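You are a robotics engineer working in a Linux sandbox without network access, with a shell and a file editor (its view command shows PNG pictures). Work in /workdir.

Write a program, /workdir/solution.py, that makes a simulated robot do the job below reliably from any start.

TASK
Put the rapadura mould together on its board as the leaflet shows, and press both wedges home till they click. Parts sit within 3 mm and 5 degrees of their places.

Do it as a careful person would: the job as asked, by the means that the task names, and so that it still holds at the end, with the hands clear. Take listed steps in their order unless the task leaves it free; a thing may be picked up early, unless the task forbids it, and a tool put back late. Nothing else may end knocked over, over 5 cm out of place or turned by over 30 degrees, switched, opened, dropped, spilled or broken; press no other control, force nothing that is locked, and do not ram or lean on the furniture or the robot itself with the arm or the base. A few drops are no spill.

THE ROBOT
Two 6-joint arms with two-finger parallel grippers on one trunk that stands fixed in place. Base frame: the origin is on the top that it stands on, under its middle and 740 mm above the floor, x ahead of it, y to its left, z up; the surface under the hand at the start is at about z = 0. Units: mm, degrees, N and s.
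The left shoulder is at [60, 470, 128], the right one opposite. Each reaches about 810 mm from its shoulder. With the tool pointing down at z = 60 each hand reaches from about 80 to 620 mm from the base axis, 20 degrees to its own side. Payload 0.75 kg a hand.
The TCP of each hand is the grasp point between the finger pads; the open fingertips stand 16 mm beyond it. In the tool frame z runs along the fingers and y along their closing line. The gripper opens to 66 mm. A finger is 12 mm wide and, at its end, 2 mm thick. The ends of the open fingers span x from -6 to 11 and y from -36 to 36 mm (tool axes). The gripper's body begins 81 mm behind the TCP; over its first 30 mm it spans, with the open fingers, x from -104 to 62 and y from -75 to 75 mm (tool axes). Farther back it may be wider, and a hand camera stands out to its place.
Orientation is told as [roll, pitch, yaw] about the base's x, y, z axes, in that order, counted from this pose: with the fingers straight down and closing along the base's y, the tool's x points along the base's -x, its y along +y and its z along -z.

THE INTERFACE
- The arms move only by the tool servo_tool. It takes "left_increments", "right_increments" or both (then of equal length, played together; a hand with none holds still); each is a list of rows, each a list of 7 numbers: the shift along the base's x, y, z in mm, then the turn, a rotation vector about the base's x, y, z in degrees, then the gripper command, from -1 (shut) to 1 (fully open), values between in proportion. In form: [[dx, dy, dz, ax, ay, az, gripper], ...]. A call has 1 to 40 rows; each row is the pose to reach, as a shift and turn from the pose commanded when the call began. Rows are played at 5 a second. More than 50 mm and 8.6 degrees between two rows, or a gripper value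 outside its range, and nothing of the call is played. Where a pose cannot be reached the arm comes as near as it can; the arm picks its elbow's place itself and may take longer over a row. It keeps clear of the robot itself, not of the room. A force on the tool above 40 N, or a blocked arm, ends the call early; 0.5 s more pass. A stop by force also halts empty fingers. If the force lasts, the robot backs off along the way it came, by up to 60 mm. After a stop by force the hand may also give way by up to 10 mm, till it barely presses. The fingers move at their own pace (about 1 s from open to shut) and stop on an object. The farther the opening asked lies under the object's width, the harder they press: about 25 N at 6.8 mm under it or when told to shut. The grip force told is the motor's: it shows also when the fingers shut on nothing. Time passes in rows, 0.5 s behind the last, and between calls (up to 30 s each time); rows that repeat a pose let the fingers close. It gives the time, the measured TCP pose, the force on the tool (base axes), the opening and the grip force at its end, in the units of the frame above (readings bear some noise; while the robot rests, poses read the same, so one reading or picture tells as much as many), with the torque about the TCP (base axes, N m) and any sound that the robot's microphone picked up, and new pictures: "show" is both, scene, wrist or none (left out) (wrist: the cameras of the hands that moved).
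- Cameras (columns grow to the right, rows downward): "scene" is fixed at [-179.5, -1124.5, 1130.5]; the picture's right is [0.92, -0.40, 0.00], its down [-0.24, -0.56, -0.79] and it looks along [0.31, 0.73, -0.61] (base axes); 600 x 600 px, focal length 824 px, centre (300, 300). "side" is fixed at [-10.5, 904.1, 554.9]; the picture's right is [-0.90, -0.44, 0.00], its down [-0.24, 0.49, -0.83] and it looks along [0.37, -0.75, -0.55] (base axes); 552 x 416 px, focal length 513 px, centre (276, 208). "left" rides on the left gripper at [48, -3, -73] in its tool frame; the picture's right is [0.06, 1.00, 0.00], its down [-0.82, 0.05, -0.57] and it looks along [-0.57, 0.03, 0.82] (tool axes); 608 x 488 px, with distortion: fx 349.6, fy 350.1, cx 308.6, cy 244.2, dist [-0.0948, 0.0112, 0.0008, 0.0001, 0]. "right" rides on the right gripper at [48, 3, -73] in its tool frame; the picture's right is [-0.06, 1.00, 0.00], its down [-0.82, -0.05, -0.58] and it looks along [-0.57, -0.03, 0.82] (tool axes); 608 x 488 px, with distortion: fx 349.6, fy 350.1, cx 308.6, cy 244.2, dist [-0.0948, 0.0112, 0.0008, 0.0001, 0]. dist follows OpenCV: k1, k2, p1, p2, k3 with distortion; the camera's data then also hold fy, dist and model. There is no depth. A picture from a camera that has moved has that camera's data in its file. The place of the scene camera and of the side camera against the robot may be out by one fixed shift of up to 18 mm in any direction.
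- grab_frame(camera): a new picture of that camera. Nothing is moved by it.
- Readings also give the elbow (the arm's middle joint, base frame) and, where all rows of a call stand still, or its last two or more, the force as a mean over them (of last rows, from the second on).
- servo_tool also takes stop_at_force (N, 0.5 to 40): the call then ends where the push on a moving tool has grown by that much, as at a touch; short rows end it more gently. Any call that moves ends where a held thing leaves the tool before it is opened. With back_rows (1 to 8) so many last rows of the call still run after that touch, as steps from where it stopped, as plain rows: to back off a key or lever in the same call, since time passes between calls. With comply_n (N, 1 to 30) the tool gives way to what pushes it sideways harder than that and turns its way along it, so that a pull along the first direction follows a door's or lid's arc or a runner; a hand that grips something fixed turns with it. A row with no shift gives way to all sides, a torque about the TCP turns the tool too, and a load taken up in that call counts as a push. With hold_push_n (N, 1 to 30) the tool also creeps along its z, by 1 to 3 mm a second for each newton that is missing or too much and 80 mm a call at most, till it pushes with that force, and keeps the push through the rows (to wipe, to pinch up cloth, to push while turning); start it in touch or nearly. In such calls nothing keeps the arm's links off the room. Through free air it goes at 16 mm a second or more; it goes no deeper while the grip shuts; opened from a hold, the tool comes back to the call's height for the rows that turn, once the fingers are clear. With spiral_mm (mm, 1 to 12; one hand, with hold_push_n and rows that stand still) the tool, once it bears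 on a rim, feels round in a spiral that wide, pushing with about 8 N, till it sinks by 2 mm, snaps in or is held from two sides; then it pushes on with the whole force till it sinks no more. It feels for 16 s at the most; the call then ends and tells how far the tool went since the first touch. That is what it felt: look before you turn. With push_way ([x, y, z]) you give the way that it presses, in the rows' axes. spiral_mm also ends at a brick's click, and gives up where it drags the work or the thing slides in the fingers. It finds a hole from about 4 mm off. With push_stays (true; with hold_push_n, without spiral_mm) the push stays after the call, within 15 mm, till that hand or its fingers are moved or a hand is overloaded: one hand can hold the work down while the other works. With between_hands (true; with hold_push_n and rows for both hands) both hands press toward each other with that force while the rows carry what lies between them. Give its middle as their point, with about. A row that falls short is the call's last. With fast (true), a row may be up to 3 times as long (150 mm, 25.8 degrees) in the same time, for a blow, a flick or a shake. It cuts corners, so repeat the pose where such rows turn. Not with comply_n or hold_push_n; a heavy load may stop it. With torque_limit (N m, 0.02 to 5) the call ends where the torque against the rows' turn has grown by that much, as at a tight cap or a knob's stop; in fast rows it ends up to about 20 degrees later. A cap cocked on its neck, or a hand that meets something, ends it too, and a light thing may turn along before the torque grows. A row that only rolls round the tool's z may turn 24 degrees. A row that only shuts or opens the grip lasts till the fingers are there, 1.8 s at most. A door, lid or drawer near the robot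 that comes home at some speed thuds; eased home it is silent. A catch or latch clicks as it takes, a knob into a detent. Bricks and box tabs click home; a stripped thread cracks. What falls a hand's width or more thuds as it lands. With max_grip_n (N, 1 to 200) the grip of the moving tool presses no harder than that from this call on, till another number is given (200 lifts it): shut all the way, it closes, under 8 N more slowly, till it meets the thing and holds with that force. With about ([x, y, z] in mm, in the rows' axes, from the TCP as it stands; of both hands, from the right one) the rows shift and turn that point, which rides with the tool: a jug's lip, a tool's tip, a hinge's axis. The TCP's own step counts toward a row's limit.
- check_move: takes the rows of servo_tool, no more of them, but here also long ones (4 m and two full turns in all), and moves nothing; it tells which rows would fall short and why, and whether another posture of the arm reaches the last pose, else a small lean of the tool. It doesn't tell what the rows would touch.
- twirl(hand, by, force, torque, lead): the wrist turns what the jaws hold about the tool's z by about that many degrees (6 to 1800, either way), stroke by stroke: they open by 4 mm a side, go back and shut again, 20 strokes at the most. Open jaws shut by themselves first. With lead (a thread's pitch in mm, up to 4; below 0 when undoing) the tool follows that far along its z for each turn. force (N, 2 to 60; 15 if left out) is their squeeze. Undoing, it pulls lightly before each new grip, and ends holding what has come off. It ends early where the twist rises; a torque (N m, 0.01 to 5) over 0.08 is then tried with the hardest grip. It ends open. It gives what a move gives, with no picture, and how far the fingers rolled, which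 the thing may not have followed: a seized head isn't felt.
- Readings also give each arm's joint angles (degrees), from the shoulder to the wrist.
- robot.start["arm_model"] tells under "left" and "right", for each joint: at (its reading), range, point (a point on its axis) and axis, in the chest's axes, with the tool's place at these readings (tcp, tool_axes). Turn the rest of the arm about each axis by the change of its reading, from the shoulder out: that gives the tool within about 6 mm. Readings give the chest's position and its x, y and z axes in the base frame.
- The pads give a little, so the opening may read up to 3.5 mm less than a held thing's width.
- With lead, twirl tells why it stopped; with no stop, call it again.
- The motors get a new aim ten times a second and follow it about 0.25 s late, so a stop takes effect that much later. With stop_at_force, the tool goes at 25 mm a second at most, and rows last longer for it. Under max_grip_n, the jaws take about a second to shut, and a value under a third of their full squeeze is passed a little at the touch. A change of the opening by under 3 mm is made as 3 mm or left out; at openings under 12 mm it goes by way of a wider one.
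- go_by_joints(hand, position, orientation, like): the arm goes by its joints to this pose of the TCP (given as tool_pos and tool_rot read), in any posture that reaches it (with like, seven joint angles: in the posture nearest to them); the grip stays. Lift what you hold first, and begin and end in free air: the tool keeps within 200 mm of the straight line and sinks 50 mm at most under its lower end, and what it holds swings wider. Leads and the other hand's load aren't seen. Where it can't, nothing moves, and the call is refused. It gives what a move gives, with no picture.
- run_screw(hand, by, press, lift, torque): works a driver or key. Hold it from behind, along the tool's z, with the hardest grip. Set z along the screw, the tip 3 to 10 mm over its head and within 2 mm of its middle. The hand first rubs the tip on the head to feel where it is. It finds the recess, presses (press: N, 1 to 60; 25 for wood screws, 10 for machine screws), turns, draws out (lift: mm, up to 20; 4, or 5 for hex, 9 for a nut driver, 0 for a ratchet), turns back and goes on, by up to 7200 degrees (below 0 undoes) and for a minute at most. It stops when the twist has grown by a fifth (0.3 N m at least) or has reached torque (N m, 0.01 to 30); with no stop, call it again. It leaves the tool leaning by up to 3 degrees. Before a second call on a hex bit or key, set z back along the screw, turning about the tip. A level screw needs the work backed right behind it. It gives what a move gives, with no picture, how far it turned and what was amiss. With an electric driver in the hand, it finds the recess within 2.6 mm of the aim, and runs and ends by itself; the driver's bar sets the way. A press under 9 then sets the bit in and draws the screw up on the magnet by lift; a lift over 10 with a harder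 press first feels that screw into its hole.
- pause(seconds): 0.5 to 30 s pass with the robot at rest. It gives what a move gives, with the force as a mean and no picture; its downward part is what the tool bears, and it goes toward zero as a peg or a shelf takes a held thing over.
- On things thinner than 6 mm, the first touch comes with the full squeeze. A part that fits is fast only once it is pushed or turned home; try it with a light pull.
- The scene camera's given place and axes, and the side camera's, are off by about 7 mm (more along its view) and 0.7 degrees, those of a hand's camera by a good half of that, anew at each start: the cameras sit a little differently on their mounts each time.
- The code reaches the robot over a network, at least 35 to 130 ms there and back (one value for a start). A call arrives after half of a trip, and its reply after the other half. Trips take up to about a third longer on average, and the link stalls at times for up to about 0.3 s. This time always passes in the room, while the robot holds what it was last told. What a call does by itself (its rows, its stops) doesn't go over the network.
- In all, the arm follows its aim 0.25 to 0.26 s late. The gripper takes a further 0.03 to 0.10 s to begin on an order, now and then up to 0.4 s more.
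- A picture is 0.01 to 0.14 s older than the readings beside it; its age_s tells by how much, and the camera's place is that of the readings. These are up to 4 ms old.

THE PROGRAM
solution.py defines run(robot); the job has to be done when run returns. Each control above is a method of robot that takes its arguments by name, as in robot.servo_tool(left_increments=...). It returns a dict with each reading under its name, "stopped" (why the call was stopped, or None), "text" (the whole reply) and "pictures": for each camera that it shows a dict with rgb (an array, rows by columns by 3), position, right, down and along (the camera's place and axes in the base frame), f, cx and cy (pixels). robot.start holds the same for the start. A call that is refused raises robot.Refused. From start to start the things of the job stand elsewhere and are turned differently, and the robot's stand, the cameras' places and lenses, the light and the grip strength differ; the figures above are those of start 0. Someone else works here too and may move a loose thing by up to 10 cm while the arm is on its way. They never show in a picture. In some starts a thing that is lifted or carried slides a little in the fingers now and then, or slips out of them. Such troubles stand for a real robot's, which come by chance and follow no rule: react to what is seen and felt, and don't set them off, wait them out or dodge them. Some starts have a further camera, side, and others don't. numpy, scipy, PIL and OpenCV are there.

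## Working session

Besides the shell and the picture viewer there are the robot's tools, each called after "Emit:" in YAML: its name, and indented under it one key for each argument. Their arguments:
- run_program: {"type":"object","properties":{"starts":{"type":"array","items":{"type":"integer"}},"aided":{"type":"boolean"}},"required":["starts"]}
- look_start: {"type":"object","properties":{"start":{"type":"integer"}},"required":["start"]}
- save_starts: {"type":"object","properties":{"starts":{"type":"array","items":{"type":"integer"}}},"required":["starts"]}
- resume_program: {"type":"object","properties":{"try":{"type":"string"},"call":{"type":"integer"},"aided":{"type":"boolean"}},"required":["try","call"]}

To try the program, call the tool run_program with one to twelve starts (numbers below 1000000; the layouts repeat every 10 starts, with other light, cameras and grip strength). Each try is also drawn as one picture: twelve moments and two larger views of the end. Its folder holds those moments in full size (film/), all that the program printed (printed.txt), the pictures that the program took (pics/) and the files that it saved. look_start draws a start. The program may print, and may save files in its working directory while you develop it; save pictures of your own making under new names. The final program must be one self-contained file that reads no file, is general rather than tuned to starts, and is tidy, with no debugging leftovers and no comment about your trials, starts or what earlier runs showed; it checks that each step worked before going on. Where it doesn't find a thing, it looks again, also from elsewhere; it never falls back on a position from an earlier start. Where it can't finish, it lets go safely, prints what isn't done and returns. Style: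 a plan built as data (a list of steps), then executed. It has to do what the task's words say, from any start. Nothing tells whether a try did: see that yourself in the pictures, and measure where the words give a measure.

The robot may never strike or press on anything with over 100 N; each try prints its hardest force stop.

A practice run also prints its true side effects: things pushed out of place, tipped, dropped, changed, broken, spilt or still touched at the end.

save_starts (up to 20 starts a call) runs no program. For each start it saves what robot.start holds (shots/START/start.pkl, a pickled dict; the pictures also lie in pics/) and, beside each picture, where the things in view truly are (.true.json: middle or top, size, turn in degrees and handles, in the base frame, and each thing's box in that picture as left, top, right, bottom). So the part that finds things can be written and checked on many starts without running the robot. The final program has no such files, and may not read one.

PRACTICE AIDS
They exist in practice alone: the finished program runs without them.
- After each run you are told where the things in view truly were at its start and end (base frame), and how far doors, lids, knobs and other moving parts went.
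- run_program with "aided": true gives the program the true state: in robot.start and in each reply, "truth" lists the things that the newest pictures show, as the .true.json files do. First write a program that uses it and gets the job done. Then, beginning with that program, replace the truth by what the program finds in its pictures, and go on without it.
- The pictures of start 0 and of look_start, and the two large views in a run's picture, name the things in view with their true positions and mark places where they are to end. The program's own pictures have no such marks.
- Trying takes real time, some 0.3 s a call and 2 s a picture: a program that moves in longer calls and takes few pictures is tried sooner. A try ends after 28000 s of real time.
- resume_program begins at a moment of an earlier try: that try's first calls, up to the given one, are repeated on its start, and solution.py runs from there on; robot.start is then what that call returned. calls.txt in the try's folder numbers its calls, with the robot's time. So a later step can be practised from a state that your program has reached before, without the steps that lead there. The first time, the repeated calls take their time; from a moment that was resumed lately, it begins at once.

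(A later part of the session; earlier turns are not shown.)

```bash
cd /workdir && cat src/p1_geometry.py src/p2_shapes.py src/p2_vision.py
```

```text
"""Puts the rapadura mould together: long slats, cross slats, then the two wedges.

Everything is found with the hand cameras, by fitting the parts' edges to the
pictures. The same fits keep an estimate of how far each arm truly lies from its
readings. Poses are 4x4 matrices in the base frame; units are mm and degrees.
"""
from collections import Counter
from dataclasses import dataclass
from functools import cached_property, lru_cache
from itertools import product

import cv2
import numpy as np
from numpy.linalg import inv, norm
from scipy.spatial.distance import cdist
from scipy.spatial.transform import Rotation


class Trouble(Exception):
    """A step did not work."""


# ---------------------------------------------------------------- geometry

def turn(vector):
    return cv2.Rodrigues(np.radians(np.array(vector, float)))[0]


def turn_of(rotation):
    return np.degrees(cv2.Rodrigues(rotation[:3, :3])[0].ravel())


def squared_up(rotation):
    left, _, right = np.linalg.svd(rotation)
    return left @ right


def pose(position=(0, 0, 0), rotation=np.eye(3)):
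    matrix = np.eye(4)
    matrix[:3, :3], matrix[:3, 3] = rotation, position
    return matrix


def placed(x=0, y=0, z=0, yaw=0, pitch=0, roll=0):
    return pose((x, y, z), turn((0, 0, yaw)) @ turn((0, pitch, 0)) @ turn((roll, 0, 0)))


def nudge(six):
    return pose(six[:3], turn(six[3:]))


def nudge_of(matrix):
    return np.r_[matrix[:3, 3], turn_of(matrix)]


def shifted(matrix, x=0, y=0, z=0):
    return pose((x, y, z)) @ matrix


def apply(matrix, points):
    return np.asarray(points) @ matrix[:3, :3].T + matrix[:3, 3]


def yaw_of(matrix):
    return np.degrees(np.arctan2(matrix[1, 0], matrix[0, 0]))


def wrapped(angle, period=360):
    return (angle + period / 2) % period - period / 2


def difference(goal, start):
    """Shift and turn, in base axes, that lead from one pose to another."""
    return np.r_[goal[:3, 3] - start[:3, 3], turn_of(goal[:3, :3] @ start[:3, :3].T)]


def between(start, goal, shift, angle):
    """Poses along the straight way to the goal, at most `shift` and `angle` apart."""
    way = difference(goal, start)
    count = int(np.ceil(max(norm(way[:3]) / shift, norm(way[3:]) / angle, 1e-6)))
    return [pose(start[:3, 3] + way[:3] * share, turn(way[3:] * share) @ start[:3, :3])
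            for share in np.arange(1, count + 1) / count]


DOWN = pose(rotation=np.diag([-1.0, 1.0, -1.0]))


def hand(*place, **named):
    """The pose of a tool that points down, turned as `placed` does."""
    return placed(*place, **named) @ DOWN


# ---------------------------------------------------------------- shapes

class Prism:
    """A polygon drawn out along one axis of its frame."""

    def __init__(self, profile, axis, low, high, frame=np.eye(4)):
        self.profile, self.axis, self.low, self.high = np.array(profile, float), axis, low, high
        self.frame, self.plane = frame, [k for k in range(3) if k != axis]
        ends = np.array([np.insert(self.profile, axis, at, axis=1) for at in (low, high)])
        self.box = ends.min((0, 1)), ends.max((0, 1))
        first, last = apply(frame, ends)
        self.corners = np.concatenate([first, last])
        self.edges = np.concatenate([np.stack(pair, 1) for pair in (
            (first, last), (first, np.roll(first, 1, 0)), (last, np.roll(last, 1, 0)))])

    def moved(self, place):
        return Prism(self.profile, self.axis, self.low, self.high, place @ self.frame)

    def distance(self, points):
        """How far the nearest of the points is from the box around the prism."""
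        local = apply(inv(self.frame), points)
        beyond = np.maximum(self.box[0] - local, local - self.box[1])
        return (norm(np.maximum(beyond, 0), axis=1) + np.minimum(beyond.max(1), 0)).min()

    def hides(self, points, eye):
        """Which of the points lie behind the prism, seen from the eye."""
        def cross(a, b):
            return a[..., 0] * b[..., 1] - a[..., 1] * b[..., 0]

        def nonzero(values):
            return np.where(np.abs(values) < 1e-9, 1e-9, values)

        points, eye = apply(inv(self.frame), points), apply(inv(self.frame), eye)
        rays = eye - points
        ends = (np.array([[self.low], [self.high]]) - points[:, self.axis]) / nonzero(rays[:, self.axis])
        enter = np.maximum(ends.min(0), 0.4 / norm(rays, axis=1))
        leave = np.minimum(ends.max(0), 1)
        sides = np.roll(self.profile, -1, 0) - self.profile
        to_sides, flat = self.profile - points[:, None, self.plane], rays[:, None, self.plane]
        slant = nonzero(cross(flat, sides))
        depth, share = cross(to_sides, sides) / slant, cross(to_sides, flat) / slant
        hits = (share >= 0) & (share < 1) & (depth > enter[:, None])
        return (leave > enter) & ((hits.sum(1) % 2 == 1) | (hits & (depth < leave[:, None])).any(1))


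class Shape:
    """A part. Its origin is on its foot, x runs along it and z points up."""

    def __init__(self, name, colour, prisms):
        self.name, self.colour, self.prisms = name, colour, prisms
        self.finest_gap = 3 if len(prisms) == 1 else 7
        self.edges = np.concatenate([prism.edges for prism in prisms])
        self.corners = np.concatenate([prism.corners for prism in prisms])
        self.foot = self.corners[self.corners[:, 2] == 0]
        self.low, self.high = self.corners.min(0), self.corners.max(0)
        self.middle, self.size = (self.low + self.high) / 2, self.high - self.low
        self.outline = np.linspace(self.edges[:, 0], self.edges[:, 1], 7).reshape(-1, 3)

    def moved(self, place):
        return [prism.moved(place) for prism in self.prisms]


def block(x0, x1, y0, y1, z0, z1):
    return Prism([(x0, z0), (x1, z0), (x1, z1), (x0, z1)], 1, y0, y1)


def slots(middles, top, floor, half_width, chamfer=(0, 0)):
    """The outline of slots in a level edge, from high x to low x."""
    flank = [(half_width + chamfer[0], top), (half_width, top - chamfer[1]), (half_width, floor)]
    flank = flank if chamfer[0] else flank[1:]
    outline = flank + [(-x, z) for x, z in reversed(flank)]
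    return [(middle + x, z) for middle in sorted(middles, reverse=True) for x, z in outline]


GROOVES = (66, 0, -66)
NOTCHES = (-105, -35, 35, 105)
BOARD_TOP, GROOVE_FLOOR, LUG_TOP = 30, 25, 56


def board_prisms():
    grooved = [(-110, 0), (110, 0), (110, BOARD_TOP),
               *slots(GROOVES, BOARD_TOP, GROOVE_FLOOR, 6.55, (1.5, 1.5)), (-110, BOARD_TOP)]
    stop = [(-138, BOARD_TOP), (-112.4, BOARD_TOP), (-112.4, LUG_TOP - 4.7), (-117.1, LUG_TOP), (-138, LUG_TOP)]
    ramp = [(121.8, BOARD_TOP), (150, BOARD_TOP), (150, LUG_TOP), (126.6, LUG_TOP)]
    return [Prism(grooved, 0, -141.1, 141.1),
            block(141.1, 175, -110, 110, 0, BOARD_TOP), block(-175, -141.1, -110, 110, 0, BOARD_TOP),
            Prism(stop, 1, 17, 49), Prism(stop, 1, -49, -17), Prism(ramp, 1, 15, 51), Prism(ramp, 1, -51, -15)]


BOARD = Shape("board", "brown", board_prisms())
LONG = Shape("long slat", "brown", [Prism(
    [(-140, 0), (140, 0), (140, 41), *slots(NOTCHES, 41, 22.5, 6.7, (2, 2.5)), (-140, 41)], 1, -6, 6)])
CROSS = Shape("cross slat", "yellow", [Prism(
    [(-92, 36), (92, 36), (92, 0), *slots(GROOVES, 0, 18.5, 6.7), (-92, 0)], 1, -6, 6)])
WEDGE = Shape("wedge", "red", [Prism([(0, 0), (9, 0), (21.3, 62), (0, 62)], 1, -15, 15)])
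POCKET = Shape("pocket", "brown", [block(-20, 35, -22, 22, -6, 16)])
# The room behind the board in which the leaflet leans, in the board's axes.
LEAFLET = Shape("leaflet", "white", [block(-190, 190, 195 + 0.45 * z, 400, z, z + 54) for z in range(0, 270, 54)])

# The outline of one shut finger in tool axes, as its camera sees it: far flank, tip, near flank, root.
FINGER = np.array([(-26.8, 6.8, -52), (-2, -0.1, 16.6), (8, 0.35, 17.7), (17.8, 23.6, -33.2),
                   (23.2, 70, -40.5), (-26.8, 70, -62)])
FINGERTIP = 17
PADS = np.array([3, 0, 9])


def finger_outlines(opening):
    return [(FINGER + (0, opening / 2, 0)) * (1, side, 1) for side in (1, -1)]


@lru_cache
def gripper(opening):
    """Boxes around the fingers, and then around their roots, their rail and the cameras, in tool axes."""
    half = opening / 2
    fingers = [block(-4 - 0.4 * up, 9 + 0.2 * up, *sorted((side * half, side * (half + 0.46 * up))),
                     FINGERTIP - up, FINGERTIP - up + 12.5) for up in (12.5, 25, 37.5, 50) for side in (1, -1)]
    return Shape("gripper", "black", fingers + [
        block(-27, 24, -36 - half, 36 + half, -81, -33), block(-30, 30, -75, 75, -115, -81),
        block(40, 78, -24, 24, -81, -61), block(-104, 78, -32, 32, -200, -81)])


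class Fingers:
    """The sharp outline of both fingers, as a shape to fit."""
    prisms, finest_gap = (), 7

    def __init__(self, opening):
        self.edges = np.concatenate([np.stack([line[:3], line[1:4]], 1) for line in finger_outlines(opening)])


# ---------------------------------------------------------------- pictures

def camera_pose(picture):
    axes = np.transpose([picture[key] for key in ("right", "down", "along")])
    return pose(picture["position"], squared_up(axes))


class View:
    """One picture of a hand camera. Points and poses are in the camera's axes."""

    def __init__(self, picture):
        self.camera = camera_pose(picture)
        self.rgb = cv2.GaussianBlur(picture["rgb"].astype(np.float32), (0, 0), 0.7)
        self.size = np.array(self.rgb.shape[1::-1])
        self.focal = np.array([picture["f"], picture.get("fy", picture["f"])])
        self.centre = np.array([picture["cx"], picture["cy"]]) - 0.5
        self.distortion = picture.get("dist", np.zeros(5))
        self.clear = np.pad(np.ones(self.size[::-1] - 8, np.uint8), 4)

    def project(self, points):
        x, y = (np.clip(points[..., k] / np.maximum(points[..., 2], 1e-3), -1.6, 1.6) for k in (0, 1))
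        k1, k2, p1, p2, k3 = self.distortion
        r = x * x + y * y
        gain = 1 + r * (k1 + r * (k2 + r * k3))
        bent = (x * gain + 2 * p1 * x * y + p2 * (r + 2 * x * x), y * gain + 2 * p2 * x * y + p1 * (r + 2 * y * y))
        return np.stack(bent, -1) * self.focal + self.centre

    def cover(self, outline, margin):
        """Leaves out of sight what lies within the outline, or `margin` pixels from it."""
        dense = np.concatenate(np.linspace(outline, np.roll(outline, -1, 0), 12, axis=1))
        pixels = [self.project(dense).round().astype(np.int32)]
        cv2.fillPoly(self.clear, pixels, 0)
        cv2.polylines(self.clear, pixels, True, 0, 2 * margin)

    def sees(self, points):
        column, row = np.moveaxis(np.clip(self.project(points).round().astype(int), 0, self.size - 1), -1, 0)
        return (self.clear[row, column] > 0) & (points[..., 2] > 15)

    @staticmethod
    def sample(image, pixels):
        return cv2.remap(image, pixels.astype(np.float32), None, cv2.INTER_LINEAR, borderMode=cv2.BORDER_REPLICATE)

    @cached_property
    def colours(self):
        """For each part colour, how much every pixel looks like it (-1 to 1), judged against the table."""
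        tone = np.log(cv2.GaussianBlur(self.rgb, (0, 0), 0.8) + 8)
        hues = tone[..., :2] - tone[..., 1:]
        bright = hues[(self.clear > 0) & (tone[..., 1] > np.log(80))]
        table = np.array([0.1, 0.18])
        for radius in (0.13, 0.1, 0.07):
            near = bright[norm(bright - table, axis=1) < radius]
            table = np.median(near, axis=0) if len(near) > 3000 else table
        red, yellow = np.moveaxis(hues - table, -1, 0)
        like_table = (norm(hues - table, axis=2) < 0.07) & (self.clear > 0) & (tone[..., 1] > np.log(60))
        light = tone[..., 1] - (np.median(tone[..., 1][like_table]) if like_table.any() else np.log(150))
        stands_out = tone[..., 1] - np.log(cv2.medianBlur(self.rgb[..., 1].astype(np.uint8), 101) + 8.0)
        brown = np.minimum((red - 0.14) / 0.05, (0.52 - red + yellow) / 0.1)
        likeness = {"brown": brown,
                    "light brown": np.minimum(brown, (light + yellow + 0.3) / 0.15),
                    "yellow": np.minimum((stands_out - 0.16) / 0.06, (yellow - red - 0.025) / 0.02),
                    "light yellow": np.minimum((light + 2 * (yellow - red) - 0.25) / 0.1, (yellow + 0.04) / 0.03),
                    "red": (red - yellow - 0.48) / 0.1}
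        return {name: np.clip(values, -1, 1).astype(np.float32) for name, values in likeness.items()}

    def edge_points(self, shape, place, blockers):
        """Points on the shape's visible edges, closer together on short ones, and the edges' directions."""
        starts, spans = shape.edges[:, 0], shape.edges[:, 1] - shape.edges[:, 0]
        counts = np.ceil(norm(spans, axis=1)).astype(int)
        edge = np.repeat(np.arange(len(counts)), counts)
        index = np.concatenate([np.arange(count) + 0.5 for count in counts])
        steps = spans[edge] / counts[edge, None]
        points = starts[edge] + steps * index[:, None]
        pitch = norm(self.project(apply(place, points + steps)) - self.project(apply(place, points)), axis=1)
        off_corners = np.minimum(index, counts[edge] - index) * pitch > 3
        chosen = np.flatnonzero(self.sees(apply(place, points)) & off_corners)
        gap = np.clip(counts[edge] * pitch / 10, shape.finest_gap, 7)
        chosen = chosen[np.diff(np.floor(np.cumsum((pitch / gap)[chosen])), prepend=-1) > 0]
        for prism in shape.prisms:
            chosen = chosen[~prism.hides(points[chosen], inv(place)[:3, 3])]
        for prism in blockers:
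            chosen = chosen[~prism.hides(apply(place, points[chosen]), np.zeros(3))]
        return points[chosen], steps[chosen]

    def steps_across(self, pixels, normals, reach):
        """Offsets and clearness (0 to 1) of the colour steps along each normal."""
        offsets = np.arange(-reach - 2, reach + 2.1, 0.5)
        lines = pixels[:, None] + offsets[:, None] * normals[:, None]
        tangents = normals[:, None, ::-1] * (-1, 1)
        profile = np.mean([self.sample(self.rgb, lines + side * tangents) for side in (-3, -1.5, 0, 1.5, 3)], 0)
        slope = norm(profile[:, 3:] - profile[:, :-3], axis=2) / 1.5
        contrast = (slope / (norm(profile[:, 3:] + profile[:, :-3], axis=2) / 2 + 30))[:, 1:-1]
        before, peak, after = slope[:, :-2], slope[:, 1:-1], slope[:, 2:]
        found = offsets[1:-4] + 0.75 + 0.25 * (before - after) / np.minimum(before - 2 * peak + after, -1e-9)
        clearness = np.where((peak > before) & (peak >= after), contrast ** 2 / (contrast ** 2 + 0.035 ** 2), 0)
        best = np.argsort(-clearness, axis=1)[:, :3 + reach // 4]
        return np.take_along_axis(found, best, 1), np.take_along_axis(clearness, best, 1)


@dataclass
class Fit:
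    """A shape laid over a picture: the nudge to the guess, and how well how many edge points are met."""
    change: np.ndarray
    spread: np.ndarray
    prior: np.ndarray
    score: float = 0.0
    count: int = 0

    @property
    def support(self):
        return self.count * (self.score - 0.4)

    @property
    def merit(self):
        """Like the support, but the number of points counts less."""
        return np.sqrt(self.count) * (self.score - 0.4)


SCATTER = np.vstack([np.zeros(6), np.random.default_rng(0).normal(size=(47, 6))])
# Rounds of a fit: number of starts, their scatter, and the first and last tolerance in pixels.
FIT_ROUNDS = ((48, 1.0, 7, 2), (24, 0.6, 5, 1.5), (1, 0, 2, 1.2), (1, 0, 1.5, 0.9))


def edge_model(view, shape, guess, change, blockers):
    """The pixels of the shape's edge points, their normals, and how far a further change moves them along these."""
    points, directions = view.edge_points(shape, guess @ nudge(change), blockers)

    def pixels_at(six, where=points):
        return view.project(apply(guess @ nudge(six), where))

    pixels = pixels_at(change)
    normals = (pixels_at(change, points + 0.1 * directions) - pixels)[:, ::-1] * (-1, 1)
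    normals /= norm(normals, axis=1, keepdims=True) + 1e-12
    slopes = [((pixels_at(change + 0.01 * unit) - pixels) * normals).sum(1) / 0.01 for unit in np.eye(6)]
    return view, pixels, normals, np.transpose(slopes)


def fit_shape(shape, spread, *sights):
    """Fits the shape's edges to one or more pictures.

    A sight is a view, the guessed pose in its axes and the prisms that may block it.
    `spread` is the covariance of a nudge to the guess.
    """
    firmness, root = inv(spread), np.linalg.cholesky(spread)
    change = np.zeros(6)
    for starts, scatter, coarse, fine in FIT_ROUNDS:
        models = [edge_model(view, shape, guess, change, blockers) for view, guess, blockers in sights]
        slopes = np.vstack([model[3] for model in models])
        if len(slopes) < 8:
            return Fit(np.zeros(6), spread, spread)
        reach = int(min(2.5 * coarse + 2 * scatter * np.percentile(norm(slopes @ root, axis=1), 90), 60))
        offsets, clearness = np.hstack([view.steps_across(pixels, normals, reach)
                                        for view, pixels, normals, _ in models if len(pixels)])
        trials = scatter * SCATTER[:starts] @ root.T
        for tolerance in np.geomspace(coarse, fine, 8):
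            misses = offsets - (trials @ slopes.T)[:, :, None]
            weights = clearness * np.exp(-0.5 * (misses / tolerance) ** 2)
            aims = offsets[np.arange(len(slopes)), weights.argmax(2)]
            weights = weights.max(2)
            weighted = weights[:, None] * slopes.T / (2 * tolerance) ** 2
            information = weighted @ slopes + firmness
            trials = np.linalg.solve(information, weighted @ aims[..., None] - (firmness @ change)[:, None])[..., 0]
        changes = change + trials
        best = np.argmax(weights.sum(1) / 4 - (changes @ firmness * changes).sum(1) / 2)
        change = changes[best]
    return Fit(change, inv(information[best]), spread, weights[best].mean(), len(slopes))


def leeway(sigmas, pivot=(0, 0, 0)):
    """The covariance of a nudge whose turns go about the pivot."""
    lever = np.eye(6)
    lever[:3, 3:] = np.radians(np.cross(pivot, np.eye(3)).T)
    return lever @ np.diag(np.square(sigmas)) @ lever.T


def colour_matches(view, camera, colour, footprint, heights, region, yaws, most):
    """Places (x, y, yaw) in the region where a body of that colour and footprint may stand."""
    pitch = np.clip(min(footprint) / 8, 2.5, 5)
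    x, y = np.meshgrid(np.arange(*region[:2], pitch), np.arange(*region[2:], pitch))
    layers = [apply(inv(camera), np.dstack([x, y, np.full_like(x, z)])) for z in heights]
    filled = np.min([view.sample(view.colours[colour], view.project(layer)) * view.sees(layer) for layer in layers], 0)

    def outside(dx, dy, yaw, size):
        along, across = turn((0, 0, -yaw))[:2, :2] @ np.stack([dx.ravel(), dy.ravel()])
        return np.maximum(np.abs(along) - size[0] / 2, np.abs(across) - size[1] / 2).reshape(dx.shape)

    half = int((norm(footprint) / 2 + 10) / pitch)
    span = np.arange(-half, half + 1) * pitch
    scores = []
    for yaw in yaws:
        distance = outside(*np.meshgrid(span, span), yaw, footprint)
        body, halo = (distance < 0) & (distance > -40), (distance > 1) & (distance < 4 * pitch)
        kernel = (body / body.sum() - 0.5 * halo / halo.sum()).astype(np.float32)
        scores.append(cv2.filter2D(filled, -1, kernel, borderType=cv2.BORDER_CONSTANT))
    score, best_yaw = np.max(scores, 0), np.asarray(yaws)[np.argmax(scores, 0)]
    matches = []
    while len(matches) < most and score.max() > 0.55:
        at = np.unravel_index(score.argmax(), score.shape)
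        matches.append((x[at], y[at], best_yaw[at]))
        score[outside(x - x[at], y - y[at], best_yaw[at], np.multiply(footprint, (1.6, 1))) < 10] = 0
    return matches
```

```bash
cd /workdir && cat src/p3_arm.py src/p4_estimate.py
```

```text
# ---------------------------------------------------------------- arms

class Chain:
    """Kinematics of one arm."""
    JOINTS = [0, 1, 3, 4, 5, 6]

    def __init__(self, model, chest):
        self.zero, self.limits, points, axes = (
            np.array(model[key], float)[self.JOINTS] for key in ("at", "range", "point", "axis"))
        self.points = points + chest
        self.axes = axes / norm(axes, axis=1, keepdims=True)
        self.tool = pose(np.add(model["tcp"], chest), squared_up(np.transpose(model["tool_axes"])))
        shoulder, elbow, wrist = self.points[[1, 2, 4]]
        self.wrist, self.span = apply(inv(self.tool), wrist), norm(elbow - shoulder) + norm(wrist - elbow)

    def forward(self, joints):
        """The tool's pose, and its change per degree of each joint."""
        link, axes, points = np.eye(4), [], []
        for axis, point, angle in zip(self.axes, self.points, joints - self.zero):
            axes.append(link[:3, :3] @ axis)
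            points.append(apply(link, point))
            rotation = turn(axis * angle)
            link = link @ pose(point - rotation @ point, rotation)
        tool = link @ self.tool
        levers = np.radians(np.cross(axes, tool[:3, 3] - points))
        return tool, np.vstack([levers.T, np.transpose(axes)])

    def solve(self, goal, joints):
        """Joint angles near the given ones that reach the goal, or None."""
        if norm(apply(goal, self.wrist) - self.points[1]) > self.span:
            return None
        joints = np.array(joints, float)
        for _ in range(40):
            tool, slopes = self.forward(joints)
            miss = difference(goal, tool)
            if norm(miss) < 0.005:
                return joints
            step = np.linalg.solve(slopes.T @ slopes + 1e-4 * np.eye(6), slopes.T @ miss)
            joints += step * min(1, 15 / np.abs(step).max())
            if joints[4] < 0:
                joints[3:] = joints[3] + 180, -joints[4], joints[5] + 180
        return None


class Friction:
    """Learns how far each joint trails its command: a sag, and a band to either side of it."""

    def __init__(self):
        self.state = np.array([[0, 0.13], [0, 0.98], [-0.28, 0.37], [0, 0.15], [-0.15, 0.28], [0, 0.14]])
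        self.spread = np.array([np.diag([0.25, 0.15 * band]) ** 2 for band in self.state[:, 1]])

    @staticmethod
    def terms(sense, reach):
        return np.column_stack([np.ones(6), sense * [1, 0.36 + 0.0016 * reach, 1, 1, 1, 1]])

    def lead(self, sense, reach):
        """How far the command has to lie ahead for joints that move in the given senses."""
        shoulder_sag = np.array([0, 0.96 - 0.0045 * reach, 0, 0, 0, 0])
        return shoulder_sag + (self.terms(sense, reach) * self.state).sum(1)

    def learn(self, lag, sense, reach, travel):
        surprise = np.clip(lag - self.lead(sense, reach), -1, 1)
        drift = 0.03 + 0.005 * min(travel, 50)
        for joint, terms in enumerate(self.terms(sense, reach)):
            spread = self.spread[joint]
            spread += np.diag([drift, 0.1 * drift]) ** 2
            if sense[joint]:
                gain = spread @ terms / (terms @ spread @ terms + 0.18 ** 2)
                self.state[joint] += gain * surprise[joint]
                spread -= np.outer(gain, terms @ spread)


class Arm:
    """Moves one hand through true poses, making up for joint friction and reading errors."""
    FULL_OPENING = 66.0
    MOST_WAIST, LEAST_ELBOW, LEAST_WRIST = 75.5, 22, 12

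    def __init__(self, robot, side, estimate):
        self.robot, self.side, self.estimate = robot, side, estimate
        self.chain = Chain(robot.start["arm_model"][side], np.array(robot.start["chest position"]))
        self.limits = self.chain.limits + (3, -3)
        self.limits[0, 1], self.limits[2, 0], self.limits[4, 0] = self.MOST_WAIST, self.LEAST_ELBOW, self.LEAST_WRIST
        self.friction = Friction()
        self.note(robot.start)
        self.aim = self.resting_aim()
        self.mount = inv(self.reading) @ camera_pose(robot.start["pictures"][side])
        self.grip_command, self.clicked = 1.0, False
        self.view = None
        self.held = self.hold = self.last_seating = self.lost = None

    def note(self, reply):
        self.reply = reply
        roll, pitch, yaw = reply[self.side + "_tool_rot"]
        self.reading = hand(*reply[self.side + "_tool_pos"], yaw, pitch, roll)
        rounded = np.array(reply[self.side + "_joint angles"])[Chain.JOINTS]
        exact = self.chain.solve(self.reading, rounded)
        self.joints = rounded if exact is None else exact
        self.opening = reply[self.side + "_opening"]
        self.force = np.array(reply[self.side + "_wrist_force"])

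    @property
    def tool(self):
        return self.estimate.tool(self)

    @property
    def camera(self):
        return self.estimate.camera(self)

    def posture(self, goal, near=None):
        """Readings at which the tool truly is at the goal, whatever the joints' limits; or None."""
        offsets = self.estimate.joint_offsets(self)
        joints = self.chain.solve(goal, (self.joints if near is None else near) + offsets)
        return None if joints is None else wrapped(joints - offsets)

    def joints_for(self, goal, near=None, margin=0):
        """The posture for the goal, or None where that is out of reach."""
        joints, (low, high) = self.posture(goal, near), self.limits.T
        within = joints is not None and np.all((joints > low + 6 * margin) & (joints < high - margin))
        return joints if within else None

    def can_use(self, tool, rise):
        joints = self.joints_for(tool, margin=1)
        return joints is not None and self.joints_for(shifted(tool, z=rise), joints, margin=1) is not None

    def effort(self, start, goal):
        """A cost of working at the goal: less for a small turn, and with the camera towards the shoulder."""
        if not self.can_use(goal, 50):
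            return np.inf
        outward = goal[:2, 3] - self.chain.points[0, :2]
        swing = abs(wrapped(yaw_of(goal) - yaw_of(start)))
        return 1 + goal[:2, 0] @ outward / norm(outward) + swing / 200

    def raised(self, tool, height):
        """The pose brought up to that height at least, and drawn in or ahead if the arm's reach asks for it."""
        inward, high = (self.chain.points[0] - tool[:3, 3])[:2], shifted(tool, z=max(height - tool[2, 3], 0))
        shifts = [pull * inward / norm(inward) + (ahead, 0) for pull, ahead in product(range(0, 100, 10), (0, 15, 30))]
        for shift in sorted(shifts, key=norm):
            if self.joints_for(shifted(high, *shift), margin=0.3) is not None:
                return shifted(high, *shift)
        return high

    def facing(self, point, bearing, distance, slant):
        """A pose in which the camera looks at the point from that side, past the fingers, or None."""
        ray = turn((0, 0, bearing)) @ turn((0, slant, 0)) @ (0, 0, -1)
        for yaw in (180, 150, 210, 120, 240, 90, 270):
            level = hand(yaw=bearing + yaw)[:3, :3]
            axis = np.cross(level @ turn((0, -14, 0))[:, 2], ray)
            axes = turn(axis * np.degrees(np.arcsin(norm(axis))) / norm(axis)) @ level
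            tool = pose(point - distance * ray - axes @ self.mount[:3, 3], axes)
            if self.joints_for(tool, margin=1) is not None:
                return tool
        return None

    def reach_of(self, tool):
        return norm(tool[:2, 3] - self.chain.points[0, :2])

    def resting_aim(self):
        sag = self.friction.lead(np.zeros(6), self.reach_of(self.reading))
        return self.chain.forward(self.joints + sag)[0]

    def follow(self, path, touching=False, **options):
        """Plays the poses of the path, one a row."""
        start = rest = joints = self.joints
        sense, aims = np.zeros(6), [self.aim]
        for goal in path:
            wanted = self.posture(goal, joints)
            if wanted is None or np.abs(np.clip(wanted, *self.limits.T) - wanted).max() > 5:
                raise Trouble(f"the {self.side} arm cannot reach {goal[:3, 3].round()}")
            joints = np.clip(wanted, *self.limits.T)
            gap = joints - rest
            sense = np.where(np.abs(gap) > 0.06, np.sign(gap), np.where(gap * sense >= 0, sense, 0))
            rest = np.where(sense != 0, joints, rest)
            command = rest + self.friction.lead(sense, self.reach_of(goal))
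            aims += between(aims[-1], self.chain.forward(command)[0], 48, 8.3)
        for first in range(1, len(aims), 40):
            if self.send(aims[first:first + 40], **options):
                break
        travel = np.abs(self.joints - start)
        self.estimate.age(self, travel)
        if not touching and not self.reply["stopped"]:
            self.friction.learn(command - self.joints, sense, self.reach_of(self.reading), travel.max())
        return self.reply["stopped"]

    def send(self, aims, **options):
        rows = [[*difference(aim, self.aim).tolist(), self.grip_command] for aim in aims]
        self.note(self.robot.servo_tool(**{self.side + "_increments": rows}, **options))
        self.aim = self.reading if self.reply["stopped"] else aims[-1]
        if self.reply["stopped"] or self.reply.get("heard"): print('   !!', self.reply["stopped"], self.reply.get("heard"), self.opening, self.tool[:3, 3])  # dev
        self.clicked |= any(sound in self.reply.get("heard", "") for sound in ("snap", "click"))
        if self.held and (self.opening < 5 or "left the tool" in (self.reply["stopped"] or "")):
            self.held, self.lost = None, Part(self.held, self.tool @ self.hold)
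            raise Trouble(f"the {self.lost.shape.name} has slipped out of the fingers")
        return self.reply["stopped"]

    def can_follow(self, path, joints):
        for goal in path:
            before, joints = joints, self.joints_for(goal, joints)
            if joints is None or np.abs(joints - before).max() > 90:
                return False
        return True

    def way(self, start, goal, step):
        """Poses up to the goal: on the straight line where the joints allow it, else as the joints go."""
        straight = between(start, goal, step, step / 5)
        first, last = self.posture(start), self.posture(goal)
        if first is None or last is None or len(straight) < 3 or self.can_follow(straight, first):
            return straight
        count = max(len(straight), int(np.abs(last - first).max() / (step / 5)))
        offsets = self.estimate.joint_offsets(self)
        curved = [self.chain.forward(joints + offsets)[0] for joints in np.linspace(first, last, count + 1)]
        line = np.linspace(start[:3, 3], goal[:3, 3], count + 1)
        turning = [pose(point, tool[:3, :3]) for point, tool in zip(line, curved)]
        if self.can_follow(turning, first):
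            return turning[1:]
        return [self.raised(tool, point[2]) for point, tool in zip(line, curved)][1:]

    def go(self, *goals, step=35, **options):
        """Moves through the goals, `step` mm a row."""
        path = [self.tool]
        for goal in goals:
            path += self.way(path[-1], goal, step)
        return self.follow(path[1:] + path[-1:], **options)

    def move(self, *goals, **options):
        """Goes through free air, where a stop means trouble."""
        if self.go(*goals, **options):
            raise Trouble(f"the {self.side} arm was stopped: {self.reply['stopped']}")

    def dipped(self, tool, depth):
        """Where the pose gets when the shoulder alone lowers it by that depth."""
        lowered = self.joints + (0, np.degrees(depth / self.reach_of(tool)), 0, 0, 0, 0)
        return self.chain.forward(lowered)[0] @ inv(self.chain.forward(self.joints)[0]) @ tool

    def push(self, *depths):
        """Aims ever deeper under the tool, up to a click.

        Only the shoulder is moved: it is the joint that gives way, so the tool doesn't wander when it meets something.
        """
        start = self.tool
        for before, depth in zip((0, *depths), depths):
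            path = [self.dipped(start, part) for part in (*np.arange(before + 3, depth, 3), depth, depth)]
            if self.follow(path, touching=True) or self.clicked:
                break
            print('   push', depth, difference(self.tool, start), self.force) if len(depths) > 1 else 0  # dev

    def settle(self, goal, tolerance):
        """Goes to the goal, and corrects till the readings agree with it."""
        for _ in range(4):
            if self.go(goal) or norm(difference(goal, self.tool) * (1, 1, 1, 1.5, 1.5, 1.5)) < tolerance:
                break

    def relax(self):
        """Takes the push off whatever the tool touches."""
        self.send([self.resting_aim()])

    def ask_opening(self, opening):
        """Sets the opening that the fingers take with the next move."""
        self.grip_command = 2 * float(opening) / self.FULL_OPENING - 1

    def grip(self, opening):
        self.ask_opening(opening)
        self.send([self.aim] * 2)


# ---------------------------------------------------------------- calibration

class Estimate:
    """A Kalman filter on each arm's joint offsets and camera mount, and on the board's place."""
    FIRST = {"left": 0, "right": 12}

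    def __init__(self):
        arm = [1, 1.2, 1.2, 2.5, 2.5, 2.5, 2.5, 2.5, 5, 0.4, 0.4, 0.4]
        self.state = np.zeros(27)
        self.spread = np.diag(np.square(arm + arm + [15, 15, 3]))

    def joint_offsets(self, arm):
        return self.state[self.FIRST[arm.side]:][:6]

    def tool(self, arm):
        return arm.chain.forward(arm.joints + self.joint_offsets(arm))[0]

    def mount(self, arm):
        return arm.mount @ nudge(self.state[self.FIRST[arm.side]:][6:12])

    def camera(self, arm):
        return self.tool(arm) @ self.mount(arm)

    @property
    def board(self):
        x, y, yaw = self.state[24:]
        return placed(x, y, 0, yaw)

    def suppose_board(self, place):
        self.state[24:] = *place[:2, 3], yaw_of(place)

    def age(self, arm, travel):
        """The offsets change a little with every move."""
        joints = self.FIRST[arm.side] + np.arange(6)
        self.spread[joints, joints] += np.array([0.3, 1, 1, 1, 2, 1]) * (0.001 + 0.002 * travel + 0.0005 * travel.max())

    def fit(self, view, shape, place_now, freedom, blockers=(), learn_above=1.0):
        """Fits a shape whose pose in the camera's axes is expected at place_now().

        `freedom` is the covariance of how far the shape may lie from there for reasons of its own.
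        A fit that scores above `learn_above` also corrects the estimate.
        """
        state, guess, slopes = self.state, place_now(), []
        for unit in np.eye(len(state)):
            self.state = state + 0.02 * unit
            slopes.append(nudge_of(inv(guess) @ place_now()) / 0.02)
        self.state = state
        link = self.spread @ np.array(slopes)
        fit = fit_shape(shape, np.transpose(slopes) @ link + freedom, (view, guess, blockers))
        if fit.score > learn_above and fit.count > 40:
            gain = link @ inv(fit.prior)
            self.state = state + gain @ fit.change
            self.spread = self.spread - gain @ (fit.prior - fit.spread) @ gain.T
        return fit
```

```bash
cd /workdir && cat src/p5_scene.py src/p5b_fallen.py
```

```text
# ---------------------------------------------------------------- what is where

@dataclass(eq=False)
class Part:
    shape: Shape
    place: np.ndarray

    @property
    def middle(self):
        return apply(self.place, self.shape.middle)

    @property
    def spine(self):
        """Points along the middle of the part."""
        return apply(self.place, self.shape.middle + np.outer(np.linspace(-0.4, 0.4, 15), (self.shape.size[0], 0, 0)))

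    @property
    def stands(self):
        """Whether it is upright on the table, or in its pocket."""
        return self.place[2, 2] > 0.98 and self.place[2, 3] < 12

    @property
    def pocket(self):
        return POCKET.moved(self.place) if self.shape is WEDGE and self.stands and self.place[2, 3] > 3 else []

    @property
    def prisms(self):
        return self.shape.moved(self.place) + self.pocket


@dataclass(eq=False)
class Seat:
    """Where a part belongs, in the board's axes.

    On its way down the part dips into the mould at `entry` above that place, and the fit gets tight at `gate`.
    `slack` is how well it has to be lined up, along and across. `side` tells the hand that puts it in.
    """
    shape: Shape
    place: np.ndarray
    entry: float
    gate: float
    slack: tuple
    side: str

    @property
    def release(self):
        """How high above its place the part may be let go."""
        return max(self.gate - 4, 0)

    @property
    def places(self):
        """A slat fits either way round."""
        return [self.place] if self.shape is WEDGE else [self.place, self.place @ placed(yaw=180)]


@dataclass
class Search:
    """How one kind of loose part is looked for, where it stands and where it lies."""
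    heights: tuple
    foot: float
    sigmas: tuple
    yaw_step: int
    mistakes: list
    least_score: float
    lying_colour: str
    lying_sigmas: tuple


SEARCHES = {
    LONG: Search((4, 20, 40), 0, (8, 3, 0.3, 0.5, 0.1, 2), 3, [placed(x) for x in range(-70, 71, 23)], 0.55,
                 "light brown", (6, 3, 3, 4, 2.5, 2.5)),
    CROSS: Search((36,), 0, (6, 3, 0.3, 0.5, 0.1, 2), 3, [placed(x) for x in range(-60, 61, 15)], 0.6,
                  "light yellow", (6, 3, 3, 4, 2.5, 2.5)),
    WEDGE: Search((42, 66), 6, (3, 3, 0.5, 1, 1.5, 12), 15,
                  [placed(10, yaw=yaw) @ placed(-10) for yaw in range(0, 360, 45)], 0.61, "red", (3, 3, 3, 5, 5, 6)),
}
TABLE = (0, 700, -400, 700)


def swung(hold, angle):
    """How a part sits in the fingers after it has swung about their pads."""
    return pose(PADS) @ placed(pitch=angle) @ pose(-PADS) @ hold


class Scene:
    """What the hand cameras have found: the board, the parts seated on it and the loose ones."""

    def __init__(self, robot):
        self.robot, self.estimate = robot, Estimate()
        self.arms = {side: Arm(robot, side, self.estimate) for side in ("left", "right")}
        self.board_found = False
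        self.mould, self.filled, self.loose, self.missed, self.pockets = BOARD, [], [], [], []
        for arm in self.arms.values():
            self.estimate.fit(View(robot.start["pictures"][arm.side]), Fingers(arm.opening),
                              lambda: inv(self.estimate.mount(arm)), leeway((0.1,) * 3 + (0.02,) * 3), learn_above=0.6)

    @property
    def board(self):
        return self.estimate.board

    def other(self, arm):
        return self.arms["right" if arm.side == "left" else "left"]

    def mark(self, seat, filled):
        self.filled = [other for other in self.filled if other is not seat] + [seat] * filled
        parts = [prism for other in self.filled for prism in other.shape.moved(other.place)]
        self.mould = Shape("mould", "brown", BOARD.prisms + parts)

    def doubt(self, part):
        """Notes that the part is no longer where it was last known."""
        self.loose = [other for other in self.loose if other is not part]
        self.missed.append(part)

    def parts(self, shape):
        return [part for part in self.loose if part.shape is shape]

    def prisms(self, without=None):
        """Everything that stands on the table."""
        loose = [prism for part in self.loose if part is not without for prism in part.prisms]
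        return loose + (self.mould.moved(self.board) if self.board_found else [])

    def obstacles(self, without=None):
        return self.prisms(without) + self.pockets + LEAFLET.moved(self.board)

    def blockers(self, arm, prisms):
        """The prisms, and the other hand if it is at work, in the camera's axes."""
        other, to_camera = self.other(arm), inv(arm.camera)
        other_hand = gripper(round(other.opening)).moved(other.tool) if other.held else []
        return [prism.moved(to_camera) for prism in prisms + other_hand]

    def look(self, arm):
        """Takes a picture; measures the held part and the mould in it."""
        arm.view = View(self.robot.grab_frame(camera=arm.side)["pictures"][arm.side])
        for outline in finger_outlines(arm.opening):
            arm.view.cover(apply(inv(self.estimate.mount(arm)), outline), 7)
        if arm.held:
            self.measure_hold(arm)
        if self.board_found:
            self.measure_board(arm)
        arm.view.camera = arm.camera

    def measure_hold(self, arm):
        """Refines how the part sits in the fingers, and follows it where it has slid or swung."""
        closing = np.abs(arm.hold[1, :3]).argmax()
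        axes = [[1, 0, 2], [0, 1, 2], [0, 2, 1]][closing]

        def fitted(swing, slide, shifts=(1.2, 0.3, 3), turns=(0.5, 3, 0.4)):
            seating = shifted(swung(arm.last_seating, swing), *(-slide * arm.tool[2, :3]))
            freedom = leeway((*np.take(shifts, axes), *np.take(turns, axes)), apply(inv(seating), PADS))
            fit = fit_shape(arm.held, freedom, (arm.view, inv(self.estimate.mount(arm)) @ seating, ()))
            return fit.score * (fit.count > 20), seating @ nudge(fit.change)

        still_score, still = fitted(0, 0, (0.6, 0.3, 0.6), (0.5, 0.35, 0.4))
        for slips in ([(0, 0)], product((0, -8, 8, -15, 15, -22, 22, -30, 30), (0, 7, 14))):
            score, slid = max((fitted(*slip) for slip in slips), key=lambda pair: pair[0])
            if score > still_score + 0.05 or still_score < 0.5: print('      still', round(still_score, 2), 'slid', round(score, 2), nudge_of(inv(arm.last_seating) @ slid))  # dev
            if score > max(still_score + 0.08, 0.55):
                arm.hold = arm.last_seating = slid
            elif still_score > 0.5:
                arm.hold = still
            if max(score, still_score) > 0.65:
                break

    def watch(self, arm):
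        """Measures from the side, with the free hand's camera, how the other hand holds its part."""
        holder = self.other(arm)
        self.look(arm)
        guesses = [holder.tool @ swung(holder.hold, swing) @ placed(along, 0, -slide)
                   for swing, along, slide in product((0, -9, 9), (0, -10, 10), (0, 8))]
        freedom = leeway((4, 0.5, 3, 0.7, 3, 0.4), apply(inv(holder.hold), PADS))
        place, fit = self.measure(arm, holder.held, guesses, freedom, self.prisms())
        change = nudge_of(inv(holder.tool @ holder.hold) @ place)
        print('      watch', round(fit.score, 2), fit.count, change)  # dev
        if fit.score > 0.6 and fit.count > 40:
            holder.hold = holder.last_seating = holder.hold @ nudge(change * (1, 0, 1, 0, 1, 0))

    def measure_board(self, arm):
        held = [Part(holder.held, holder.tool @ holder.hold) for holder in self.arms.values() if holder.held]
        in_front = [prism for part in self.loose + held for prism in part.prisms]
        return self.estimate.fit(arm.view, self.mould, lambda: inv(arm.camera) @ self.board,
                                 leeway((0.3,) * 3 + (0.06,) * 3), self.blockers(arm, in_front), learn_above=0.42)

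    def find_board(self, arm):
        matches = colour_matches(arm.view, arm.camera, "brown", BOARD.size[:2], (5, 28), (100, 650, -150, 450),
                                 range(-120, -59, 2), 1)
        for x, y, yaw in matches:
            self.estimate.suppose_board(placed(x, y, 0, yaw))
            self.board_found = self.measure_board(arm).score > 0.5
        return self.board_found

    def measure(self, arm, shape, guesses, freedom, prisms, learn_above=1.0):
        """Where the last picture shows a part that is about at one of the guesses, and the fit."""
        blockers = self.blockers(arm, prisms)

        def fit_at(guess, learn_above=1.0):
            pocket = [prism.moved(inv(arm.camera)) for prism in Part(shape, guess).pocket]
            return self.estimate.fit(arm.view, shape, lambda: inv(arm.camera) @ guess, freedom,
                                     blockers + pocket, learn_above)

        best = max(guesses, key=lambda guess: fit_at(guess).merit) if len(guesses) > 1 else guesses[0]
        fit = fit_at(best, learn_above)
        return best @ nudge(freedom @ inv(fit.prior) @ fit.change), fit

    def on_board(self, point):
        return np.all(np.abs(apply(inv(self.board), point)[:2]) < BOARD.high[:2] + 8)

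    def in_the_way(self, part):
        """Whether a loose part lies where the mould goes."""
        outline = apply(inv(self.board) @ part.place, part.shape.outline)
        return np.all(np.abs(outline[:, :2]) < (150, 100), axis=1).any()

    def spot(self, arm, shape):
        """Notes the loose parts of one kind that the last picture shows whole."""
        search = SEARCHES[shape]
        for x, y, yaw in colour_matches(arm.view, arm.camera, shape.colour, shape.size[:2], search.heights, TABLE,
                                        range(0, 180, search.yaw_step), 8):
            if self.on_board((x, y, 0)):
                continue
            guess = placed(x, y, search.foot, yaw) @ placed(-shape.middle[0])
            place, fit = self.measure(arm, shape, [guess @ mistake for mistake in search.mistakes],
                                      leeway(search.sigmas, shape.middle * (1, 1, 0)), self.mould.moved(self.board))
            if fit.score > search.least_score and fit.count > 25:
                self.add_if_new(Part(shape, place))

    def add_if_new(self, part):
        if all(prism.distance(part.spine) > 2 for prism in self.prisms()):
            self.loose.append(part)

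    def spot_fallen(self, views, missed):
        """Notes the parts of one kind that lie in any way around where one was missed."""
        shape, search = missed.shape, SEARCHES[missed.shape]
        volume = Volume(views, search.lying_colour, missed.middle)
        volume.explain([prism for seat in self.filled for prism in seat.shape.moved(self.board @ seat.place)
                        if seat.shape is shape])
        landings = [placed(*missed.place[:2, 3], z, yaw_of(missed.place)) for z in (0, BOARD_TOP)]
        for _ in range(5):
            volume.explain([prism for part in self.parts(shape) for prism in shape.moved(part.place)])
            guesses = volume.best_places(shape, 3) + landings
            if not guesses:
                break
            place, fit = fit_anyhow(views, shape, guesses, self.prisms())
            part, landings = Part(shape, place), []
            print('     fallen?', round(fit.score, 2), fit.count, part.middle, 'up', place[2, :3].round(2).tolist())  # dev
            if fit.score > 0.62 and fit.support > shape.size.max() / 3:
                standing = placed(*place[:2, 3], search.foot * (place[2, 3] > 3), yaw_of(place))
                self.add_if_new(Part(shape, standing) if part.stands else part)
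            volume.explain(shape.moved(guesses[0]))

    def confirm(self, arm, part, first):
        """Measures a part from near, the first time with wider doubts. False where it is not there any more."""
        shape, search = part.shape, SEARCHES[part.shape]
        mistakes = [pose(sign * 7 * axis) for axis in np.eye(3)[:2 if part.stands else 3] for sign in (1, -1)]
        freedom = leeway(search.lying_sigmas, shape.middle)
        if part.stands:
            freedom = leeway(np.minimum(search.sigmas, 5 if first else 2), shape.middle * (1, 1, 0))
            mistakes = mistakes if shape is WEDGE else search.mistakes
        guesses = [part.place] + [part.place @ mistake for mistake in mistakes if first]
        place, fit = self.measure(arm, shape, guesses, freedom, self.prisms(without=part), search.least_score)
        print('     confirm', round(fit.score, 2), fit.count, nudge_of(inv(part.place) @ place)) if not part.stands or fit.score < 0.65 else 0  # dev
        if fit.score > search.least_score:
            part.place = place
        return fit.score > search.least_score

    def in_seat(self, arm, seat):
        """The part that the last picture shows in or on the seat, or None."""
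        goal = self.board @ seat.place
        sigmas = (1.5, 2.5, 3, 2.5, 4, 0.7) if seat.shape is WEDGE else (1.5, 1, 3, 2.5, 1.5, 0.7)
        guesses = [shifted(goal, z=lift) for lift in np.arange(0, seat.entry + 1, 9)]
        place, fit = self.measure(arm, seat.shape, guesses, leeway(sigmas), self.prisms())
        print('     in seat', round(fit.score, 2), fit.count, nudge_of(inv(goal) @ place))  # dev
        return Part(seat.shape, place) if fit.score > 0.57 else None

    def height_in(self, seat, part):
        """How far the highest end of the part is above its place."""
        foot = seat.shape.foot
        return (apply(inv(self.board @ seat.place) @ part.place, foot) - foot)[:, 2].max()


# ---------------------------------------------------------------- fallen parts

def skin(shape):
    """Points spread over the part's faces, slots left aside, and for each the outward normal times its area."""
    outline = cv2.convexHull(shape.prisms[0].profile.astype(np.float32))[:, 0].astype(float)
    corners = Prism(outline, 1, shape.low[1], shape.high[1]).corners
    points, areas = [], []
    for face in ((0, 1, 2, 3), (4, 5, 6, 7), (0, 1, 5, 4), (1, 2, 6, 5), (2, 3, 7, 6), (3, 0, 4, 7)):
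        a, b, c, d = corners[list(face)]
        counts = np.ceil(np.sqrt([norm(b - a), norm(d - a)]) * 0.65)
        area = np.cross(c - a, d - b) / 2 / counts.prod()
        for u, v in product(*((np.arange(count) + 0.5) / count for count in counts)):
            points.append((a + u * (b - a)) * (1 - v) + (d + u * (c - d)) * v - shape.middle)
            areas.append(area * np.sign(area @ points[-1]))
    return np.array(points), np.array(areas)


class Volume:
    """The room above the table around a point: how much each bit of it has a colour in all views."""
    PITCH = 2.5

    def __init__(self, views, colour, centre):
        self.views, self.maps = views, [view.colours[colour].copy() for view in views]
        self.origin = np.array([centre[0] - 220, centre[1] - 220, 0])
        points = self.origin + self.PITCH * np.moveaxis(np.mgrid[:177, :177, :42], 0, -1)
        seen = [apply(inv(view.camera), points.reshape(177, -1, 3)) for view in views]
        self.pixels = [view.project(local).astype(np.float32) for view, local in zip(views, seen)]
        self.visible = np.array([view.sees(local) for view, local in zip(views, seen)])
        self.values = None

    def explain(self, prisms):
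        """Takes known things out of the colour maps, and builds the volume from the rest."""
        for view, colour_map in zip(self.views, self.maps):
            known = np.zeros(colour_map.shape, np.uint8)
            for prism in prisms:
                edges = np.linspace(prism.edges[:, 0], prism.edges[:, 1], 8).reshape(-1, 3)
                outline = cv2.convexHull(view.project(apply(inv(view.camera), edges)).round().astype(np.int32))
                cv2.fillPoly(known, [outline], 1)
            np.minimum(colour_map, 0, out=colour_map, where=cv2.dilate(known, np.ones((5, 5))) > 0)
        votes = [View.sample(colour_map, pixels) for colour_map, pixels in zip(self.maps, self.pixels)]
        mean = (self.visible * votes).sum(0) / np.maximum(self.visible.sum(0), 2.5)
        self.values = np.pad(mean.reshape(177, 177, 42) - 0.3, 1, constant_values=-1)

    def best_places(self, shape, most):
        """Poses in which the shape's faces hold the most colour. Of a slat, the steep faces count little."""
        sides = 1 if shape is WEDGE else 0.1
        random, (points, areas) = np.random.default_rng(0), skin(shape)
        seeds = self.origin + self.PITCH * (np.argwhere(self.values > 0.3) - 1)
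        if len(seeds) < 30:
            return []

        def worth(middles, turns):
            axes = turns.as_matrix()
            cells = np.rint((points @ axes.transpose(0, 2, 1) + middles[:, None] - self.origin) / self.PITCH) + 1
            cells = np.clip(cells, 0, np.subtract(self.values.shape, 1)).astype(int)
            weights = np.clip(axes[:, 2] @ areas.T + sides * norm(areas, axis=1), 0, norm(areas, axis=1))
            return (self.values[cells[..., 0], cells[..., 1], cells[..., 2]] * weights).sum(1)

        count = 12000
        angles = random.normal(size=(count, 3)) * (180, 8, 15) + 90 * random.integers(4, size=(count, 3)) * (
            0, shape is WEDGE, 1)
        middles, turns = random.choice(seeds, count) - (0, 0, 8), Rotation.from_euler("ZYX", angles, degrees=True)
        worths = worth(middles, turns)
        for size in np.geomspace(1, 0.08, 60):
            keep = np.argsort(-worths)[:max(int(0.9 * len(worths)), 300)]
            middles, turns, worths = middles[keep], turns[keep], worths[keep]
            steps = size * random.normal(size=(len(keep), 6)) * (random.random((len(keep), 6)) < 0.5)
            new_middles = middles + turns.apply(steps[:, :3] * (shape.size / 6 + 5))
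            new_turns = turns * Rotation.from_rotvec(steps[:, 3:] * 25 / (shape.size.max() - shape.size + 50))
            new_worths = worth(new_middles, new_turns)
            better = new_worths > worths
            middles[better], worths[better] = new_middles[better], new_worths[better]
            turns = Rotation.from_quat(np.where(better[:, None], new_turns.as_quat(), turns.as_quat()))
        places = []
        for index in np.argsort(-worths)[:np.count_nonzero(worths > 100)]:
            place = pose(middles[index], turns[index].as_matrix()) @ pose(-shape.middle)
            corners = apply(place, shape.corners)
            if all(cdist(corners, apply(other, shape.corners)).min(1).mean() > 7 for other in places):
                places.append(place)
        return places[:most]


def lookalikes(shape):
    """Turns of a part about its middle that hardly change its outline."""
    turns = product((0, 180), (0, 90, 180, 270) if shape is WEDGE else (0,))
    return [pose(shape.middle) @ placed(yaw=yaw, roll=roll) @ pose(-shape.middle) for roll, yaw in turns]


def fit_anyhow(views, shape, guesses, prisms):
    """The pose near one of the guesses, or a turn of it that looks alike, in which the edges fit all views best."""
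    to_cameras = [inv(view.camera) for view in views]
    blockers = [[prism.moved(to_camera) for prism in prisms] for to_camera in to_cameras]

    def fitted(guess):
        sigmas = (4, 3, 3, 8, 8, 15) if shape is WEDGE else (12, 3, 4, 10, 1.5, 1.5)
        fit = fit_shape(shape, leeway(sigmas, shape.middle),
                        *((view, to @ guess, near) for view, to, near in zip(views, to_cameras, blockers)))
        return guess @ nudge(fit.change), fit

    place, _ = max((fitted(guess @ alike) for guess in guesses for alike in lookalikes(shape)),
                   key=lambda pair: pair[1].support)
    shifts = (0,) if shape is WEDGE else (0, -35, 35, -68, 68)
    return max((fitted(place @ placed(shift) @ alike) for shift in shifts for alike in lookalikes(shape)),
               key=lambda pair: pair[1].support)
```

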